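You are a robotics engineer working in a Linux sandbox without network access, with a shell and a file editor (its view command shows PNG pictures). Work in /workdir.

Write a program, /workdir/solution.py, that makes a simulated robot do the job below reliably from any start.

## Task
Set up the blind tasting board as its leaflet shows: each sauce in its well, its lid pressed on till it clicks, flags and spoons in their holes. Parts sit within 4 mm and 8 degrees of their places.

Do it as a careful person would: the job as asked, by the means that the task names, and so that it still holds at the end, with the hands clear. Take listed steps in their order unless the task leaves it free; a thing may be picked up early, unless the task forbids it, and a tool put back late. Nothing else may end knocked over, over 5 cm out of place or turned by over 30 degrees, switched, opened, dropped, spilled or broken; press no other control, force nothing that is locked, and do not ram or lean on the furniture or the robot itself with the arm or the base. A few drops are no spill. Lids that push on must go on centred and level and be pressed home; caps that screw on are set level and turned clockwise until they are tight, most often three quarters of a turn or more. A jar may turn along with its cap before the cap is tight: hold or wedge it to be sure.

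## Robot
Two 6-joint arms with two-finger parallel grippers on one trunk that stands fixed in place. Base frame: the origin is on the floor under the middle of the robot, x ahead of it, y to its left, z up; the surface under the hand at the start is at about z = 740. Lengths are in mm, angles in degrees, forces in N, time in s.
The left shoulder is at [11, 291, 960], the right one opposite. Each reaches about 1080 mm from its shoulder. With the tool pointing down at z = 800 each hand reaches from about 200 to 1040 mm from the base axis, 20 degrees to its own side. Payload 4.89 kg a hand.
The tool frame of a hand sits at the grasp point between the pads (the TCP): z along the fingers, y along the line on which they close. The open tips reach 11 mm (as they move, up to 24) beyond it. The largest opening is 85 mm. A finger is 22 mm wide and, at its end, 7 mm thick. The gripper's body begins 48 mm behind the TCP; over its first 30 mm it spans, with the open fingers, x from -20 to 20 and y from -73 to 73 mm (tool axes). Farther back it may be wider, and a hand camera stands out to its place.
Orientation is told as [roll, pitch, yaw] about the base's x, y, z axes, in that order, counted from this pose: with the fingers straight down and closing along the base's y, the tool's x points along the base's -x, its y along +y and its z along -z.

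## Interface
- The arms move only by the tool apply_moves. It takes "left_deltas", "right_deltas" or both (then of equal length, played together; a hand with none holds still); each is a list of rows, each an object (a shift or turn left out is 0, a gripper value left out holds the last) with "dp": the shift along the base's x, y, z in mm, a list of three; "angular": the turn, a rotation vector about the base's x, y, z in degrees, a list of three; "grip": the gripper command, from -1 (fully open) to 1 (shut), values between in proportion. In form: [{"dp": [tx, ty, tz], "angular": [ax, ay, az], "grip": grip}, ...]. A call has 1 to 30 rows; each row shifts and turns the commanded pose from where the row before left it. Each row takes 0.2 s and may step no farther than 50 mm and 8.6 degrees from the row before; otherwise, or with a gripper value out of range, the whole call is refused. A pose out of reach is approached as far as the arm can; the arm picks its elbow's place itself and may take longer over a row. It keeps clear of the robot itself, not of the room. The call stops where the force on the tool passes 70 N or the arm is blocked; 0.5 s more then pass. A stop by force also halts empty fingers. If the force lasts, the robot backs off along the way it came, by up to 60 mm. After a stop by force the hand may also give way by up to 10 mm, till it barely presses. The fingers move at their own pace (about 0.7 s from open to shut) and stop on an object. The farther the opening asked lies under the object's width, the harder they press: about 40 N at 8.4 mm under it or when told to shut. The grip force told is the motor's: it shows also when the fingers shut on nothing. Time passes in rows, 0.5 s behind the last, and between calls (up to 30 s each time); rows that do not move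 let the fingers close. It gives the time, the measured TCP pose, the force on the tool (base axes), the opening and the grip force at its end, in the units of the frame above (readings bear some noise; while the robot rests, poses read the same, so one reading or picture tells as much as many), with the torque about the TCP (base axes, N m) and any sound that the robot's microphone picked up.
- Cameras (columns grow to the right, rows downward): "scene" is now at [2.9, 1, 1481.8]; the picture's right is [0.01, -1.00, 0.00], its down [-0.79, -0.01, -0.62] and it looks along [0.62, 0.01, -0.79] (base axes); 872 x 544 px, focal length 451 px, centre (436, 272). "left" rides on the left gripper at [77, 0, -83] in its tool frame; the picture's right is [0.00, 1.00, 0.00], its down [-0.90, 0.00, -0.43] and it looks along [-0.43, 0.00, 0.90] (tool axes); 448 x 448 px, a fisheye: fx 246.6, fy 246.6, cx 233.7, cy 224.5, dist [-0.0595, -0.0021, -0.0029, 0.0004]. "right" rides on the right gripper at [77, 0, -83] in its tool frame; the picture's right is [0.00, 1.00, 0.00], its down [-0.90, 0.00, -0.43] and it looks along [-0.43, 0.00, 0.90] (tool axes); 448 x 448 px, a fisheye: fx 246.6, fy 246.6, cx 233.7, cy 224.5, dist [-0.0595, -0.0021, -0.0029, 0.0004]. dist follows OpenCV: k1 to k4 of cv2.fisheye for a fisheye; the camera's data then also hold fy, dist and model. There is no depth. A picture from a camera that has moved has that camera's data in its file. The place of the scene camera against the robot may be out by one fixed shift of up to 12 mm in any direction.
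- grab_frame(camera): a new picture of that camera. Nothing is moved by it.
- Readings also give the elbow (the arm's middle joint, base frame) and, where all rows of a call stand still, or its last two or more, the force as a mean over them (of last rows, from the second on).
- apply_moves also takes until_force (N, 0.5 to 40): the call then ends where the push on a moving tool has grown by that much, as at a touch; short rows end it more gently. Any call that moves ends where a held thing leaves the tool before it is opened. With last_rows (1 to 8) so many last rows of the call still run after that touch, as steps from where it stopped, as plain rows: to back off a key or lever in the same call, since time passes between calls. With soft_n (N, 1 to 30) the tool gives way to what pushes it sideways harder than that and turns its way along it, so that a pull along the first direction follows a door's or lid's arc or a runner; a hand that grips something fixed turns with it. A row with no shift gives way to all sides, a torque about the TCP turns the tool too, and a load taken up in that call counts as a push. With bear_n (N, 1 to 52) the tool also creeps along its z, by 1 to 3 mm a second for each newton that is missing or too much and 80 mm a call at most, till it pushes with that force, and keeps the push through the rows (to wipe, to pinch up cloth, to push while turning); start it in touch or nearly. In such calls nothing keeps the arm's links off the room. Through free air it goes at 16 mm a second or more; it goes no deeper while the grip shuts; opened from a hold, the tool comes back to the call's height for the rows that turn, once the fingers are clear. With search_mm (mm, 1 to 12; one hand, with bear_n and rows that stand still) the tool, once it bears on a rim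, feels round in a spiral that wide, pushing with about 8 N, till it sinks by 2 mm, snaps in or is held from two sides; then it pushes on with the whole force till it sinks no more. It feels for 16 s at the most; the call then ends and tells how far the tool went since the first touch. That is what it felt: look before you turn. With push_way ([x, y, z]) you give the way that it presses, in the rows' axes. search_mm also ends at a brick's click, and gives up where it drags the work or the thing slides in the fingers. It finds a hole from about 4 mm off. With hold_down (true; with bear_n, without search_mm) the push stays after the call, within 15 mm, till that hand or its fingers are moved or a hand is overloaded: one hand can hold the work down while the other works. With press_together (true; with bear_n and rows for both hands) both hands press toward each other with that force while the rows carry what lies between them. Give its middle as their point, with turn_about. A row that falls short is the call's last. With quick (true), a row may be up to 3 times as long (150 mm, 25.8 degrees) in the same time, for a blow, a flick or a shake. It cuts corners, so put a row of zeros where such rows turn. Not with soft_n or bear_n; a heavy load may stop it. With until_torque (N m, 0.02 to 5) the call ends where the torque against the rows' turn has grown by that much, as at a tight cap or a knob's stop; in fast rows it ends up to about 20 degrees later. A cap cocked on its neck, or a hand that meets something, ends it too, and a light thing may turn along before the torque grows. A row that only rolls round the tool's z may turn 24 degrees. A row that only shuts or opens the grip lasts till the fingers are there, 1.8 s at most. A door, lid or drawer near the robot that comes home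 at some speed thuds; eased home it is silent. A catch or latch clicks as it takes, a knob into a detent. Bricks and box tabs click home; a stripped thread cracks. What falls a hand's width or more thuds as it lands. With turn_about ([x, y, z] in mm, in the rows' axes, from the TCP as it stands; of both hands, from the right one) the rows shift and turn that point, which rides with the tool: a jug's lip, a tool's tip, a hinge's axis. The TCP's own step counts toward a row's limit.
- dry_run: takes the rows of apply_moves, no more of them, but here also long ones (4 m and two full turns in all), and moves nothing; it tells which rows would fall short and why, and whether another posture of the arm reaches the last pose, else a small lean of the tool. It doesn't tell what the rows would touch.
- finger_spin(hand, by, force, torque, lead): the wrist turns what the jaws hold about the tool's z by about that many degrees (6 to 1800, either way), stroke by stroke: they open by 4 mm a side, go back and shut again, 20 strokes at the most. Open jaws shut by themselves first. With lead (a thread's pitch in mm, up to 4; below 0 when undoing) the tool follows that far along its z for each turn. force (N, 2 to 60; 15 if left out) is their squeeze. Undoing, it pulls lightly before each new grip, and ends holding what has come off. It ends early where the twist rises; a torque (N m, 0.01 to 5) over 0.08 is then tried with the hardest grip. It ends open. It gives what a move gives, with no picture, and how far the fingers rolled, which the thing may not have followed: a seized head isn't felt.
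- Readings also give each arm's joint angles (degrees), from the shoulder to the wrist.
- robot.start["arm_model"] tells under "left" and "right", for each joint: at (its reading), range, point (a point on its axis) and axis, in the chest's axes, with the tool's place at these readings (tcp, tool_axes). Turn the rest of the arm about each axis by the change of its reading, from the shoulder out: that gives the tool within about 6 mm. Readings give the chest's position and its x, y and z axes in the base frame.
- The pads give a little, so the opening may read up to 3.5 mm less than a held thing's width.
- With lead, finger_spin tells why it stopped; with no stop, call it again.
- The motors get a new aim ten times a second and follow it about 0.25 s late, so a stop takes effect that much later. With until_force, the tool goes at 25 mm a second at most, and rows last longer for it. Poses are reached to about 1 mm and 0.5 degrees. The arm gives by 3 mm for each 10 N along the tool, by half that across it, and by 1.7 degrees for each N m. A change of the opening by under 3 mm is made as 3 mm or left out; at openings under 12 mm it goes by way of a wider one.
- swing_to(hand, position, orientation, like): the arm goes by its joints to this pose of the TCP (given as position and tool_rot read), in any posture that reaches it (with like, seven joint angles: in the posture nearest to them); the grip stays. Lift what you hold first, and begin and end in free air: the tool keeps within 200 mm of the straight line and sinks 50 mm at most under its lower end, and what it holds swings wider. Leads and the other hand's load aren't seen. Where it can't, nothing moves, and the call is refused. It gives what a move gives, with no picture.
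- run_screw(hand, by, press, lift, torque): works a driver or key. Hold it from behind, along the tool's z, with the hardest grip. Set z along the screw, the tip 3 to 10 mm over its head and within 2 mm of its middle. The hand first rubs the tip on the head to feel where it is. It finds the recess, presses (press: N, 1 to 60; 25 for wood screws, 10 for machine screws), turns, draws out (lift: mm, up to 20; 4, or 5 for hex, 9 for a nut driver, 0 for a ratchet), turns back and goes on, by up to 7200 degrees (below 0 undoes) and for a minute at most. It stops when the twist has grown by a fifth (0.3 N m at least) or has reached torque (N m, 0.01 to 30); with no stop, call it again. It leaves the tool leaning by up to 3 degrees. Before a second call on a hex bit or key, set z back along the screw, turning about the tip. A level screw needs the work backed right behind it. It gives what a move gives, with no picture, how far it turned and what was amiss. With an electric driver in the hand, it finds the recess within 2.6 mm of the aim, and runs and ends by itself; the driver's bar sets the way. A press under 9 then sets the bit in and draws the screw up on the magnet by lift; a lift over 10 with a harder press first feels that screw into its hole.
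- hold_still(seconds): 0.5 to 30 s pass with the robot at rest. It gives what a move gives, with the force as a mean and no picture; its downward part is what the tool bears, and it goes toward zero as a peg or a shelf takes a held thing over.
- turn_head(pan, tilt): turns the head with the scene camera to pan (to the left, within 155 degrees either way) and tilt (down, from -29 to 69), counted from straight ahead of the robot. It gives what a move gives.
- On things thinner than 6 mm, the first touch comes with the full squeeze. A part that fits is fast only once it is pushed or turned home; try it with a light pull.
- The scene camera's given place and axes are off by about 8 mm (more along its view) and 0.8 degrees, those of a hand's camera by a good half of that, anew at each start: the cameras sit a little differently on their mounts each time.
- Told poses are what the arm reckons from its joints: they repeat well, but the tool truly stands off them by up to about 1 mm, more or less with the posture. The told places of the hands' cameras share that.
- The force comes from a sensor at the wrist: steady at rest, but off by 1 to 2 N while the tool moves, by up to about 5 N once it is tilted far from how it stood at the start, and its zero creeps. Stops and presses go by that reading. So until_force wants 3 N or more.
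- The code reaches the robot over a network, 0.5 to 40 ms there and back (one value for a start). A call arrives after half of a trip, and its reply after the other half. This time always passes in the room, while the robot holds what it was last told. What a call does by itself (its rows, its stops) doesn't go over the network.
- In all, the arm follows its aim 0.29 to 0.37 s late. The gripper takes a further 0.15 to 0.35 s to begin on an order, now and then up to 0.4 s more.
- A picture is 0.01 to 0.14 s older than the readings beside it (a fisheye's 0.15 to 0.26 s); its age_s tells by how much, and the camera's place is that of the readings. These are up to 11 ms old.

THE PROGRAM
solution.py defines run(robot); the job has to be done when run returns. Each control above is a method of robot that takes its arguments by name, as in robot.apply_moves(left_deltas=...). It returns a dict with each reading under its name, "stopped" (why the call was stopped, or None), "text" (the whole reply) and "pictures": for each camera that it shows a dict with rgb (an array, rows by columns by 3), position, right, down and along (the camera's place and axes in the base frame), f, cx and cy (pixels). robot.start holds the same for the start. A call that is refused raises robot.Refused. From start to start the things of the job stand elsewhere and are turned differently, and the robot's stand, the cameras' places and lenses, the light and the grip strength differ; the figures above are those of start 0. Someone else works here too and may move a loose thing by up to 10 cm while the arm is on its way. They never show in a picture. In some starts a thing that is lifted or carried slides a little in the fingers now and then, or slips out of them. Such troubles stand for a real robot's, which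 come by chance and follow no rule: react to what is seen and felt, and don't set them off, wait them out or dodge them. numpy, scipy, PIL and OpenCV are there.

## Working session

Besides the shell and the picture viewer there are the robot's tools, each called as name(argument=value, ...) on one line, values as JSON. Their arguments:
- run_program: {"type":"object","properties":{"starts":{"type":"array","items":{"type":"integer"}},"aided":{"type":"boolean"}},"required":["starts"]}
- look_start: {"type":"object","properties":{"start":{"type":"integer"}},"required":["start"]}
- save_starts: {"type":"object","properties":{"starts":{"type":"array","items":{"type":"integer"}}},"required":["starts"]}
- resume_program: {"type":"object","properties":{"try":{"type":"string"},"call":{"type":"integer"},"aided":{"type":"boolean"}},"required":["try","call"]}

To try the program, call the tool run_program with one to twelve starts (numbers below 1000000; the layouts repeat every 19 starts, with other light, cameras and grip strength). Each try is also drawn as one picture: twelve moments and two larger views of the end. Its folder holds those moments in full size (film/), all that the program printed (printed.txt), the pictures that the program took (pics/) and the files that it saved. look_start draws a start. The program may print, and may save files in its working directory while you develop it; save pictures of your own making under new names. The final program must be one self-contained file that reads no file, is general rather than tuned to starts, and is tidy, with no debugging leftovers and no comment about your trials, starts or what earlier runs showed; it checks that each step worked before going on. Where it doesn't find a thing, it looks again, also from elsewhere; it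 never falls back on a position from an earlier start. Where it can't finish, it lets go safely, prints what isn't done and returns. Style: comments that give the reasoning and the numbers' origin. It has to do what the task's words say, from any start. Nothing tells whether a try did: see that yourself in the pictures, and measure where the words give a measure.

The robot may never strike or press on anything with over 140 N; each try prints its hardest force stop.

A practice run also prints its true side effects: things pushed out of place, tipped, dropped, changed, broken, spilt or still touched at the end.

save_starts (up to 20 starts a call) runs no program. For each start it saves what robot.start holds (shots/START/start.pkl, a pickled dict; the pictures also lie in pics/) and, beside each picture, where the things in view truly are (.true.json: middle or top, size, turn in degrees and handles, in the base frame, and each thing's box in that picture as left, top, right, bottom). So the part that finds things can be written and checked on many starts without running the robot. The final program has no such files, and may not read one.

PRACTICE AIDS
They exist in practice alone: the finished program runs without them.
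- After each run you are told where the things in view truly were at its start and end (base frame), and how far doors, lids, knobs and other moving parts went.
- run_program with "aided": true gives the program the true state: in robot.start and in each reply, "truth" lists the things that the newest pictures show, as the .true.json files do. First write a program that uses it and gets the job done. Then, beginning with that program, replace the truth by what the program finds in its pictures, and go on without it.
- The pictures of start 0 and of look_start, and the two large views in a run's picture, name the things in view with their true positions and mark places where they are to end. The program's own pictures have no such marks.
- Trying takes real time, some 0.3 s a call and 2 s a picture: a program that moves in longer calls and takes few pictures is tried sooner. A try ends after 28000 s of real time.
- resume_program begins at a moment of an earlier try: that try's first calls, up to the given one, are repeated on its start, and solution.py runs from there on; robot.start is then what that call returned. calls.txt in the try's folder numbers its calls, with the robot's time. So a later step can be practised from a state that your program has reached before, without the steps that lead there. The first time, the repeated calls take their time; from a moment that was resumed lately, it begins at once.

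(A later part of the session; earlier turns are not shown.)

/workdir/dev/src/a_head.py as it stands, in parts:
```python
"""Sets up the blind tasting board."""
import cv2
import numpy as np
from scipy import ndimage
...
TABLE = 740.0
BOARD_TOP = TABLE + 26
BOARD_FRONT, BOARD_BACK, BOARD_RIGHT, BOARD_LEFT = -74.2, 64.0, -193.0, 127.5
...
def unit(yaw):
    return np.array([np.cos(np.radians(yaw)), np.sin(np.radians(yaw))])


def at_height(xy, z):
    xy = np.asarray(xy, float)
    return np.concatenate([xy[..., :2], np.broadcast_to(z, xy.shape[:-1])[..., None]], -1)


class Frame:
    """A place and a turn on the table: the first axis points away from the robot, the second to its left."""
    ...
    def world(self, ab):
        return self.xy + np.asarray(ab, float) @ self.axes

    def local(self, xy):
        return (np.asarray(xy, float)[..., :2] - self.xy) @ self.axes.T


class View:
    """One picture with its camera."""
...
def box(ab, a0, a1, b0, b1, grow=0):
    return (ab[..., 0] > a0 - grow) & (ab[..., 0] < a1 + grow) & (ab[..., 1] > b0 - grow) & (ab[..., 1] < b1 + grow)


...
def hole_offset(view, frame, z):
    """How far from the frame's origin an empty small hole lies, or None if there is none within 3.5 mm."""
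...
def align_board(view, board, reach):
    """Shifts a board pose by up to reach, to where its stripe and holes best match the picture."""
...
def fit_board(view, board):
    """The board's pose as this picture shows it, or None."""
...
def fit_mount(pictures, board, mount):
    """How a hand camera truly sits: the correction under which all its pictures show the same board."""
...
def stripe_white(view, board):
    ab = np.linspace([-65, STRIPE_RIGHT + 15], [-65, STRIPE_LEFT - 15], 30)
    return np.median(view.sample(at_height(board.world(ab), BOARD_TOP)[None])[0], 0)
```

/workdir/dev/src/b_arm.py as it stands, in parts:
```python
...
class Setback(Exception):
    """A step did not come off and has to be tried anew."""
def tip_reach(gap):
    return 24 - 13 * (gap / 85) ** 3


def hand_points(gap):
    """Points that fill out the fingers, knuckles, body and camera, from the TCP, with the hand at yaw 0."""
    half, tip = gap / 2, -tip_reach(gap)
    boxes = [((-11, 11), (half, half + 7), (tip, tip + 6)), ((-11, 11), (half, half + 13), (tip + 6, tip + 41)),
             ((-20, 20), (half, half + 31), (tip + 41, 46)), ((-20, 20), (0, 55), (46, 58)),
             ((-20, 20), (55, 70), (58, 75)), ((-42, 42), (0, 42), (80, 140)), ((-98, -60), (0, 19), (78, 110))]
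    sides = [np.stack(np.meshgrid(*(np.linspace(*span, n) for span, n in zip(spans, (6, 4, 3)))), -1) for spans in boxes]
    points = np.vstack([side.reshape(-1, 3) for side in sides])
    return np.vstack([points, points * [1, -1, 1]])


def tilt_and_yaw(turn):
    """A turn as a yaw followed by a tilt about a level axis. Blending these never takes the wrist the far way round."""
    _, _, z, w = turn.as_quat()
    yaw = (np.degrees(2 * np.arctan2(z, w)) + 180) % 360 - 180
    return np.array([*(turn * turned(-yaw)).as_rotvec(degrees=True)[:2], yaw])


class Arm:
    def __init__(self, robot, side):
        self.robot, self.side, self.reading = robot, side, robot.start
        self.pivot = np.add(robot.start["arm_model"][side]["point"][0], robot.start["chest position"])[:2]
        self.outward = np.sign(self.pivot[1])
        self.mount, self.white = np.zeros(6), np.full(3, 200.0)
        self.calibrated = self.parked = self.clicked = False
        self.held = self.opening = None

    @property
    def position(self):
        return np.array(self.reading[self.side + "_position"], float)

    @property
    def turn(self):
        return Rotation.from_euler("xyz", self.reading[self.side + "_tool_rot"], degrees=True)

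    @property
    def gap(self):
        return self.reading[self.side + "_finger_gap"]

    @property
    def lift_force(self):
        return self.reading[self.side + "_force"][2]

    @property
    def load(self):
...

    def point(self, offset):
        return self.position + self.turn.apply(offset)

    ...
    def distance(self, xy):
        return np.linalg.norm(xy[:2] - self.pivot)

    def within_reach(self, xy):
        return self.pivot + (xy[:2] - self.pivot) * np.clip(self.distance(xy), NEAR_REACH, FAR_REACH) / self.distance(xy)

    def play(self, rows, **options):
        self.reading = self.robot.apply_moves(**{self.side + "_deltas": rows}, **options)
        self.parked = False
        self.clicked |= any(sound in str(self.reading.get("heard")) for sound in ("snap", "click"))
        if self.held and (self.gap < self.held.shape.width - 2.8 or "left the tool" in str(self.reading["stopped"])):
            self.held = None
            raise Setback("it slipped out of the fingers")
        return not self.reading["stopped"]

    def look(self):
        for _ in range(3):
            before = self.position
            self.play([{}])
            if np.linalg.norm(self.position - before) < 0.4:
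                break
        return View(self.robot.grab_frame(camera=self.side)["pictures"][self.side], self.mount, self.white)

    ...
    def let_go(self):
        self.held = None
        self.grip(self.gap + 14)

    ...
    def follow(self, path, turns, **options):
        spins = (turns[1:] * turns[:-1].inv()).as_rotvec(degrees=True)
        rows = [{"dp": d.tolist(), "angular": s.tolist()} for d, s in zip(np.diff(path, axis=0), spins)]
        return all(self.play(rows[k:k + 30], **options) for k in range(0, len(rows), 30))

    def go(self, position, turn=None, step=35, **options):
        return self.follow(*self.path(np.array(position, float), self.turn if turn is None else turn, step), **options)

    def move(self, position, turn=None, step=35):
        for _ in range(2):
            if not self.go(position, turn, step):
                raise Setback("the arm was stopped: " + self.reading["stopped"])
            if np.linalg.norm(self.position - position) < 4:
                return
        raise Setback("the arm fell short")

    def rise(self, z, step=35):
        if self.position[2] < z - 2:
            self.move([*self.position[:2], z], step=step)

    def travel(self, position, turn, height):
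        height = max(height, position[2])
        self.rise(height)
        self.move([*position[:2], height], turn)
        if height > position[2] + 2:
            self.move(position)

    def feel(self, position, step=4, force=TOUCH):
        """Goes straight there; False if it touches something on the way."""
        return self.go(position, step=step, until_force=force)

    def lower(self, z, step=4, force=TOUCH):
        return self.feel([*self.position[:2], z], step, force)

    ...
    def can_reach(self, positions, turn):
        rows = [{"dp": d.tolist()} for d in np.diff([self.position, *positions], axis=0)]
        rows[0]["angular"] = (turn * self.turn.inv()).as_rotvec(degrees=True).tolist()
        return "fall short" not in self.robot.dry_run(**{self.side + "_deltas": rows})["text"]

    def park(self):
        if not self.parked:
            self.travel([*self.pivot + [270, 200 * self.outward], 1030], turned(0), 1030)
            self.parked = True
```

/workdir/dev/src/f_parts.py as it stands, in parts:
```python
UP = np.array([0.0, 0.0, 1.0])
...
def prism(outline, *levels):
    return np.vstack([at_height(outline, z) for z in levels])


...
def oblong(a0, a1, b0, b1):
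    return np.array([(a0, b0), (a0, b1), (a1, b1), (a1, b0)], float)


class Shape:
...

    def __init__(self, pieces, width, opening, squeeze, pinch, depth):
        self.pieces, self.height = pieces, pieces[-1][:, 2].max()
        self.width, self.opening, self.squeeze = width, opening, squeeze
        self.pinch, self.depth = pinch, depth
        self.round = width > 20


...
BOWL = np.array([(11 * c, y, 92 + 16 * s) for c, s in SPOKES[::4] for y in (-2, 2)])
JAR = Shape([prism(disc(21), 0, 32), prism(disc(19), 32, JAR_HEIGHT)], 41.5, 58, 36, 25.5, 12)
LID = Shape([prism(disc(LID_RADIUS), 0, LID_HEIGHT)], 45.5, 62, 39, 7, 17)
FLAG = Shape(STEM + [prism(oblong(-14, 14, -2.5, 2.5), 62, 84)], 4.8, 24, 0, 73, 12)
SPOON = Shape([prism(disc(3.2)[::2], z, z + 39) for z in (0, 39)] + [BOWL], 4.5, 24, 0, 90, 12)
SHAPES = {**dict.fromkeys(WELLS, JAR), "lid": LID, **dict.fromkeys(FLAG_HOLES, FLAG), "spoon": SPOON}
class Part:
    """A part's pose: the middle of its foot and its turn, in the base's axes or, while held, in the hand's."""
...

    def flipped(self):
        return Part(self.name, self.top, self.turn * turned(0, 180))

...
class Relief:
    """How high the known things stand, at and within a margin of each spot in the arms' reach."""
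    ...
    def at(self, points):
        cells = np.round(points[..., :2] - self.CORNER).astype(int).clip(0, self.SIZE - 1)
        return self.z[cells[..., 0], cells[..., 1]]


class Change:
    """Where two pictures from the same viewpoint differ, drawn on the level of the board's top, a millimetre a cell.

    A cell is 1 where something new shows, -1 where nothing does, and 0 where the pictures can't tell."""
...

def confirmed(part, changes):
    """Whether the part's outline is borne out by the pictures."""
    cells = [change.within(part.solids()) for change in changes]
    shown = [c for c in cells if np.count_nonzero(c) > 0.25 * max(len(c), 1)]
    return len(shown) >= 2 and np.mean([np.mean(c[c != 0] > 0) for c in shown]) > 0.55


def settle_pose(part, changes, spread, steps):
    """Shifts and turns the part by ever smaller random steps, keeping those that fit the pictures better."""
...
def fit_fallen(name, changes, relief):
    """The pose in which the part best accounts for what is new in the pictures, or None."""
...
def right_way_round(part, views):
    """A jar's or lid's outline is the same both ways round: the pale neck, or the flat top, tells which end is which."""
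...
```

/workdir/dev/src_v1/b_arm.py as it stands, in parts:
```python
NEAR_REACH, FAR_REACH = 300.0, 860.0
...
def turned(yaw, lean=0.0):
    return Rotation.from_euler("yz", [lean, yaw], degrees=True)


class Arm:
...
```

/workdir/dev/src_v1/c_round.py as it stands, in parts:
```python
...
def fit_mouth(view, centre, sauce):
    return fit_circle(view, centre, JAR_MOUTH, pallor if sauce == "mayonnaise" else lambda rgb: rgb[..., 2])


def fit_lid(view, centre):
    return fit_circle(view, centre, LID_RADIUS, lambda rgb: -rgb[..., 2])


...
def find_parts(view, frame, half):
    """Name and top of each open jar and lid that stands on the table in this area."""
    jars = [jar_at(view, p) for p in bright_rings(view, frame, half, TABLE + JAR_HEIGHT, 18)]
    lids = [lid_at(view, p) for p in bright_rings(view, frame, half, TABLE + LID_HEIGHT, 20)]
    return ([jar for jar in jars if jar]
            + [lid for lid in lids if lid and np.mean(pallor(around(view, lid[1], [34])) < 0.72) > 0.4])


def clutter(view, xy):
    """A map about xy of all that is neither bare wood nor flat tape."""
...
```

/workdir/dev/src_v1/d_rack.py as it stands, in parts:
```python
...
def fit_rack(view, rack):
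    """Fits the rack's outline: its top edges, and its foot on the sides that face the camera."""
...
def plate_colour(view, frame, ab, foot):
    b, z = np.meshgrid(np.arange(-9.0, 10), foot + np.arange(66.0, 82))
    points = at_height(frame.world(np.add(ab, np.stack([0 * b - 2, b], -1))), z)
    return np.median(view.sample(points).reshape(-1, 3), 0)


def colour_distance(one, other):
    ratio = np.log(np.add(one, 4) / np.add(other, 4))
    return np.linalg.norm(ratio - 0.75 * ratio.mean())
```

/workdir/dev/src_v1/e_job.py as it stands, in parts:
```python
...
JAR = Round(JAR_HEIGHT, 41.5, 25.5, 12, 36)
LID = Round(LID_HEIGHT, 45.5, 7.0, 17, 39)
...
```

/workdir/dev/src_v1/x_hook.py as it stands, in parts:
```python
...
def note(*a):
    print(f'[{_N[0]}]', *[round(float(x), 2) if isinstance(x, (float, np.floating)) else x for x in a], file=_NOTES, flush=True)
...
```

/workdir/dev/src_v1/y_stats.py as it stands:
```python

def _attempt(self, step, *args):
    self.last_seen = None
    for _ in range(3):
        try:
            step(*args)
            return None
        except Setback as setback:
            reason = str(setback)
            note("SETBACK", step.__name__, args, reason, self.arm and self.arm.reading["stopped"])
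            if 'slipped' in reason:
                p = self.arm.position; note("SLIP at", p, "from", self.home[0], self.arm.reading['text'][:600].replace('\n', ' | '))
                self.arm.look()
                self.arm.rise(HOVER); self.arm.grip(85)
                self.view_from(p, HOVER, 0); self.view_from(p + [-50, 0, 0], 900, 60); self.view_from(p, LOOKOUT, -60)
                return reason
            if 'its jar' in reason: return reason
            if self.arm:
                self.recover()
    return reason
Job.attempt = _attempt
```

View /workdir/start0/pics/000_scene.png

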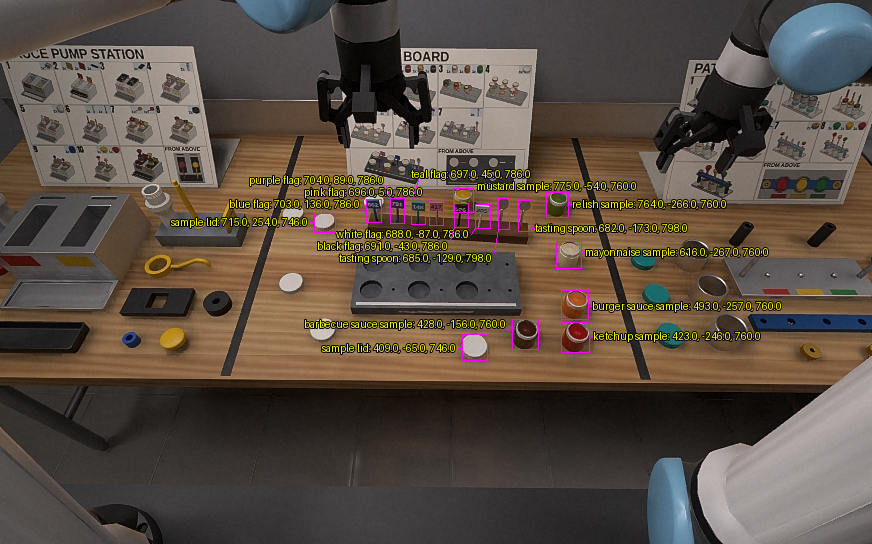

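```bash
cd /workdir; cat dev/lv.py dev/data.py; ls runs/012_start1 runs/012_start1/film | head -50; head -60 runs/012_start1/notes.txt; cat dev/exp_hand2.py | head -80; cat dev/explib.py
```

```text
"""lv.py RUN n0 n1 [cols]: sheet of logged pictures"""
import sys; from data import *
L=pickle.load(open(glob.glob(f'/workdir/runs/{sys.argv[1]}*/log.pkl')[0],'rb'))
ns=[tuple(map(int,a.split('-'))) if '-' in a else (int(a),int(a)) for a in sys.argv[2].split(',')]
E=[e for e in L if any(a<=e['n']<=b for a,b in ns) and e['tag']!='end']
print([(e['n'],e['tag'],e['side'],e['pos'].round().tolist()) for e in E])
sheet([e['pic']['rgb'] for e in E],int(sys.argv[3]) if len(sys.argv)>3 else 4,labels=[f"{e['n']} {e['tag']}" for e in E])
import pickle,glob,cv2,numpy as np
np.set_printoptions(precision=2,suppress=True,linewidth=200)
def logs(pat='010_start*'):
    return {int(f.split('start')[1].split('/')[0]):pickle.load(open(f,'rb')) for f in sorted(glob.glob(f'/workdir/runs/{pat}/log.pkl'))}
def sheet(ims,cols,out='m1',labels=None):
    h=max(i.shape[0] for i in ims); w=max(i.shape[1] for i in ims); rows=(len(ims)+cols-1)//cols
    M=np.zeros((rows*h,cols*w,3),np.uint8)
    for k,i in enumerate(ims):
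        i=np.clip(i,0,255).astype(np.uint8)
        if i.ndim==2: i=np.dstack([i]*3)
        i=np.ascontiguousarray(i)
        if labels: cv2.putText(i,str(labels[k]),(3,12),0,0.4,(255,255,0),1)
        M[k//cols*h:k//cols*h+i.shape[0],k%cols*w:k%cols*w+i.shape[1]]=i
    cv2.imwrite(f'/workdir/dev/{out}.png',M[...,::-1])
import sys; sys.path.insert(0,'/workdir/dev/src')
def truth(log):
    return list({(t['name'],tuple(t['centre'])):t for v in log.values() if isinstance(v,dict) for t in v['truth']}.values())
runs/012_start1:
calls.txt
film
film.png
log.pkl
notes.txt
pics
printed.txt
solution.py

runs/012_start1/film:
00_0s.png
01_39s.png
02_77s.png
03_110s.png
04_154s.png
05_216s.png
06_306s.png
07_425s.png
08_591s.png
09_693s.png
10_820s.png
11_906s.png
[18] calibrated left [ 3.59 -3.75  1.62 -0.85 -0.16 -0.19] [451.82  88.68] 0.06 [170.52 172.69 171.74]
[23] rack [613.73  65.5 ] 14.98
[42] calibrated right [ 1.22 -2.95 -6.58  0.41  0.25  0.13] [451.28  88.59] 0.09 [193.79 194.07 193.69]
[48] grip 0 0 cost 1.37
[54] SETBACK seat_jar ('ketchup',) the fingers did not close on it None
[66] grip 0 0 cost 1.47
[75] picked ketchup [ 577.29 -154.37  781.  ] before [0. 0. 0.] held [0.61 0.22 0.  ] 16.94 0.98 offset [0.02 0.67 3.9 ] 41.5
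[80] over the well slide [-0.25 -0.02  0.  ] 16.74 0.94 board [451.19  88.72] 0.13
[83] lowered 0.1 aim [ 0.02 -0.23]
[87] seated ('ketchup', array([-0.76, -0.52]))
[117] grip 40 0 cost 1.73
[125] picked mustard [ 329.62 -250.85  781.  ] before [0. 0. 0.] held [-0.1   0.42  0.  ] 16.93 0.88 offset [0.45 0.37 3.8 ] 42.0
[130] over the well slide [-0.5   0.23  0.  ] 16.81 1.0 board [451.5   88.54] 0.12
[136] lowered -0.11 aim [ 0.57 -0.11]
[140] seated ('mustard', array([-0.25, -0.43]))
[146] grip 50 0 cost 1.98
[154] picked barbecue [ 426.18 -168.86  781.  ] before [0. 0. 0.] held [-0.61  0.63  0.  ] 16.86 0.88 offset [0.44 0.55 3.9 ] 42.0
[159] over the well slide [0.08 0.08 0.  ] 16.91 1.0 board [451.41  88.8 ] 0.11
[166] lowered -0.1 aim [ 0.5  -0.11]
[170] seated ('barbecue', array([-0.03, -0.02]))
[176] grip 50 0 cost 3.55
[184] picked mayonnaise [ 316.41 -109.79  781.  ] before [0. 0. 0.] held [-0.76  0.24  0.  ] 16.5 0.94 offset [-0.11  0.36  3.8 ] 41.5
[189] over the well slide [-0.5   0.13  0.  ] 16.18 0.77 board [451.43  88.86] 0.11
[193] lowered -0.1 aim [0.49 0.46]
[197] seated ('mayonnaise', array([0.48, 0.45]))
[203] grip -50 0 cost 5.33
[211] picked burger sauce [295.94  17.77 781.  ] before [0. 0. 0.] held [ 0.6  -0.06  0.  ] 16.97 0.98 offset [0.25 0.48 3.8 ] 41.5
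[216] over the well slide [-0.36 -0.04  0.  ] 17.11 0.92 board [451.24  88.48] 0.05
[223] lowered 10.4 aim [-0.2   0.44]
[224] STOP stopped in row 3 (right hand): it sank and bears again, or is held from two sides; the commanded pose is now the measured one
[224] searched [  1.4  -1.2 -10.3] stopped in row 3 (right hand): it sank and bears again, or is held from two sides; the commanded pose is now the measured one [-0.7, -0.1, 0.1]
[228] seated ('burger sauce', array([ 0.17, -0.81]))
[234] grip 0 0 cost 1.38
[242] picked relish [ 512.95 -261.02  781.  ] before [0. 0. 0.] held [0.31 0.71 0.  ] 16.97 0.94 offset [-0.13  0.68  3.8 ] 41.2
[247] over the well slide [ 0.97 -0.46  0.  ] 16.93 0.98 board [451.88  88.45] 0.11
[254] lowered -0.2 aim [ 0.18 -0.12]
[258] seated ('relish', array([ 0.36, -0.84]))
[266] grip 50 0 cost 5.77
[274] picked lid [303.   158.66 752.  ] before [0. 0. 0.] held [-0.6   0.19  0.  ] 22.63 0.94 offset [ -0.42   0.83 -13.4 ] 44.9
[279] over the jar slide [-0.48 -0.08  0.  ] 22.82 0.85 board [451.13  88.74] 0.13
[287] lowered 0.5 aim [-0.06  0.23] False
[292] press from 1.2
[293]    press 1.0 4.2 None
[294]    press 0.8 11.4 None
[295]    press 0.4 16.1 None
[296]    press 0.3 20.7 None
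[297]    press -0.6 24.2 snap
[301] capped True [-0.49 -0.03]
[307] grip 40 0 cost 2.14
[315] picked lid [508.61 329.17 752.  ] before [0. 0. 0.] held [-0.59 -0.3   0.  ] 22.8 0.98 offset [ -1.68   0.29 -11.  ] 45.1
[321] over the jar slide [0.45 0.15 0.  ] 22.86 0.88 board [451.27  88.68] 0.14
[325] lowered 0.8 aim [-0.01  0.14] False
[330] press from 0.8
[331]    press 0.6 5.2 None
[332]    press 0.4 10.2 None
[333]    press -0.6 14.6 snap
[337] capped True [-0.05  0.24]
[343] grip 0 0 cost 0.51
[351] picked lid [589.87 323.49 752.  ] before [0. 0. 0.] held [-0.49  0.03  0.  ] 22.79 0.92 offset [ -1.41   0.4  -10.8 ] 45.6
[357] over the jar slide [0.07 0.41 0.  ] 22.81 0.94 board [451.2  88.8] 0.17

def split(turn):
    x, y, z, w = turn.as_quat()
    yaw = (np.degrees(2 * np.arctan2(z, w)) + 180) % 360 - 180
    return np.array([*(turn * turned(-yaw)).as_rotvec(degrees=True)[:2], yaw])
def go(arm, position, turn, step=35):
    a, b = split(arm.turn), split(turn)
    n = int(max(np.linalg.norm(position - arm.position) / step, np.linalg.norm(b - a) / 7.5)) + 1
    P = np.linspace(arm.position, position, n + 1); S = np.linspace(a, b, n + 1)
    T = Rotation.from_rotvec(S * [1, 1, 0], degrees=True) * Rotation.from_rotvec(S * [0, 0, 1], degrees=True)
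    rows = [{"dp": d.tolist(), "angular": s.tolist()} for d, s in zip(np.diff(P, axis=0), (T[1:] * T[:-1].inv()).as_rotvec(degrees=True))]
    t0 = arm.reading['clock']
    ok = all(arm.play(rows[k:k + 30]) for k in range(0, n, 30))
    print('  ', arm.side, 'err', round(np.linalg.norm(arm.position - position), 1), round(np.degrees((arm.turn * turn.inv()).magnitude()), 1), 'J', arm.reading[arm.side + '_joint angles'], 'F', arm.reading[arm.side + '_force'], arm.reading['stopped'])

import pickle, time
def run(robot):
    R, L = Arm(robot, 'right'), Arm(robot, 'left')
    np.set_printoptions(precision=2, suppress=True, linewidth=200)
    L.park()
    go(R, np.array([420, -380, 900.]), turned(0))
    def show(t): print(t, R.reading['clock'], R.reading['right_position'], R.reading['right_tool_rot'])
    for k in range(6): R.play([{}]); show('row')
    for k in range(4): R.reading = robot.hold_still(seconds=0.5); show('hold')
    for k in range(4):
        R.play([{'dp': [0, 0, -2]}]); show('down')
        time.sleep(0.6); r = robot.grab_frame(camera='right'); print('   grab', r.get('clock'), r.get('right_position'), r.get('right_tool_rot'))
    for k in range(5): R.play([{'dp': [0, 0, -2]}] * 3, until_force=3.5); show('soft')
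    for gap in (0, 18, 36, 44, 60, 85):
        R.grip(gap); R.move([330, -330, 775]); R.lower(745, step=1); print('gap', gap, R.gap, 'touch', R.position[2] - 740, R.lift_force); R.move([330, -330, 790])
    R.rise(1000)
    pics = []
    go(R, np.array([520, -100, 900.]), turned(0, -90) * turned(0))
    for gap in (18, 60):
        R.grip(gap)
        go(L, np.array([560, -100, 1060.]), turned(0)); L.grip(85)
        pics.append((gap, R.position, R.turn.as_rotvec(), L.look().picture))
    pickle.dump(pics, open('hand.pkl', 'wb'))
    L.park(); go(R, np.array([450, -150, 1030.]), turned(0))
    for A, B in ((R, L),):
      for skew in (25, -25):
        for lam, cam in ((180, 1), (180, -1)):
            print(A.side, skew, lam, cam)
            s = np.sign(A.pivot[1]); c = np.array([450, 0, 1000.])
            ta = turned(skew) * Rotation.from_euler('x', -s * lam / 2, degrees=True) * turned(90 * cam * s)
            tb = turned(skew) * Rotation.from_euler('x', s * lam / 2, degrees=True)
            A.grip(44); B.grip(62)
            go(A, c + [0, s * 150, 30], turned(90 * cam * s)); go(B, c + [0, -s * 150, 30], turned(0))
            go(A, c + ta.apply([0, 0, 15]), ta)
            go(B, c + tb.apply([0, 0, 90]), tb)
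            go(B, c + tb.apply([0, 0, 15]), tb, 10)
            go(B, c + tb.apply([0, 0, 90]), tb)
            go(B, c + [0, -s * 150, 30], turned(0)); go(A, c + [0, s * 150, 30], turned(90 * cam * s))
import numpy as np, pickle, time
from scipy.spatial.transform import Rotation as Rot
from PIL import Image
np.set_printoptions(precision=2,suppress=True,linewidth=200)
def G(gap): return float(np.clip(1-gap/42.6,-1,1))
class H:
    def __init__(s,robot):
        s.r=robot; s.last=robot.start; s.n=0; s.log=[]
        s.cmd={a:s.pose(a) for a in ('left','right')}
    def pose(s,h):
        return np.array(s.last[h+'_position'],float), Rot.from_euler('xyz',s.last[h+'_tool_rot'],degrees=True)
    def say(s,tag,h):
        r=s.last
        ex={k:(v[:60] if isinstance(v,str) else v) for k,v in r.items() if k not in s.r.start and k!='truth' and 'allow' not in k and not k.startswith('stopped in') and not k.startswith('left' if h=='right' else 'right')}
        print(tag,'->',r[h+'_position'],r[h+'_tool_rot'],'F',r[h+'_force'],'T',r[h+'_torque'],r[h+'_finger_gap'],r[h+'_gripper_force'],(r['stopped'] or '')[:200].replace("the force on the tool changed by as much as was asked; the commanded pose now lies on the row's line, as far along as the tool got",'FORCE'),r['clock'],ex or '')
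    def goto(s,h,p,rpy=None,grip=None,step=40,tail=0,**kw):
        p0,R0=s.cmd[h]
        R1=R0 if rpy is None else Rot.from_euler('xyz',rpy,degrees=True)
        rv=(R1*R0.inv()).as_rotvec(degrees=True); d=np.array(p)-p0
        n=int(max(1,np.ceil(np.linalg.norm(d)/step),np.ceil(np.linalg.norm(rv)/8)))
        row={'dp':list(d/n),'angular':list(rv/n)}
        if grip is not None: row['grip']=grip
        rows=[row]*n+[{}]*tail
        while rows:
            s.last=s.r.apply_moves(**{h+'_deltas':rows[:30]},**kw); rows=rows[30:]
            if s.last['stopped']: break
        s.cmd[h]=s.pose(h) if s.last['stopped'] else (np.array(p,float),R1)
        s.say(f'goto {h} {np.round(p,1)} err {s.pose(h)[0]-np.array(p)}',h)
        return s.last
    def call(s,h,tag,rows,sync=True,**kw):
        s.last=s.r.apply_moves(**{h+'_deltas':rows},**kw); s.say(tag,h)
        if sync: s.cmd[h]=s.pose(h)
    def grip(s,h,gap): s.call(h,f'grip {gap}',[{'grip':G(gap)}],sync=False)
    def truth(s,name,cam='right'):
        r=s.r.grab_frame(camera=cam)
        T=[t for t in r['truth'] if name in t['name']]
        print('   truth',[(t['name'],t['centre'],t['yaw'],t['tilt'],t['foot_top_z']) for t in T]); return T
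    def pic(s,c,name):
        r=s.r.grab_frame(camera=c)
        p=r['pictures'][c]
        s.log.append((name,c,p,{k:v for k,v in s.last.items() if k!='pictures'},r.get('truth')))
        pickle.dump(s.log,open('log.pkl','wb'))
        Image.fromarray(p['rgb']).save(f'x_{name}.png')
        return r
```

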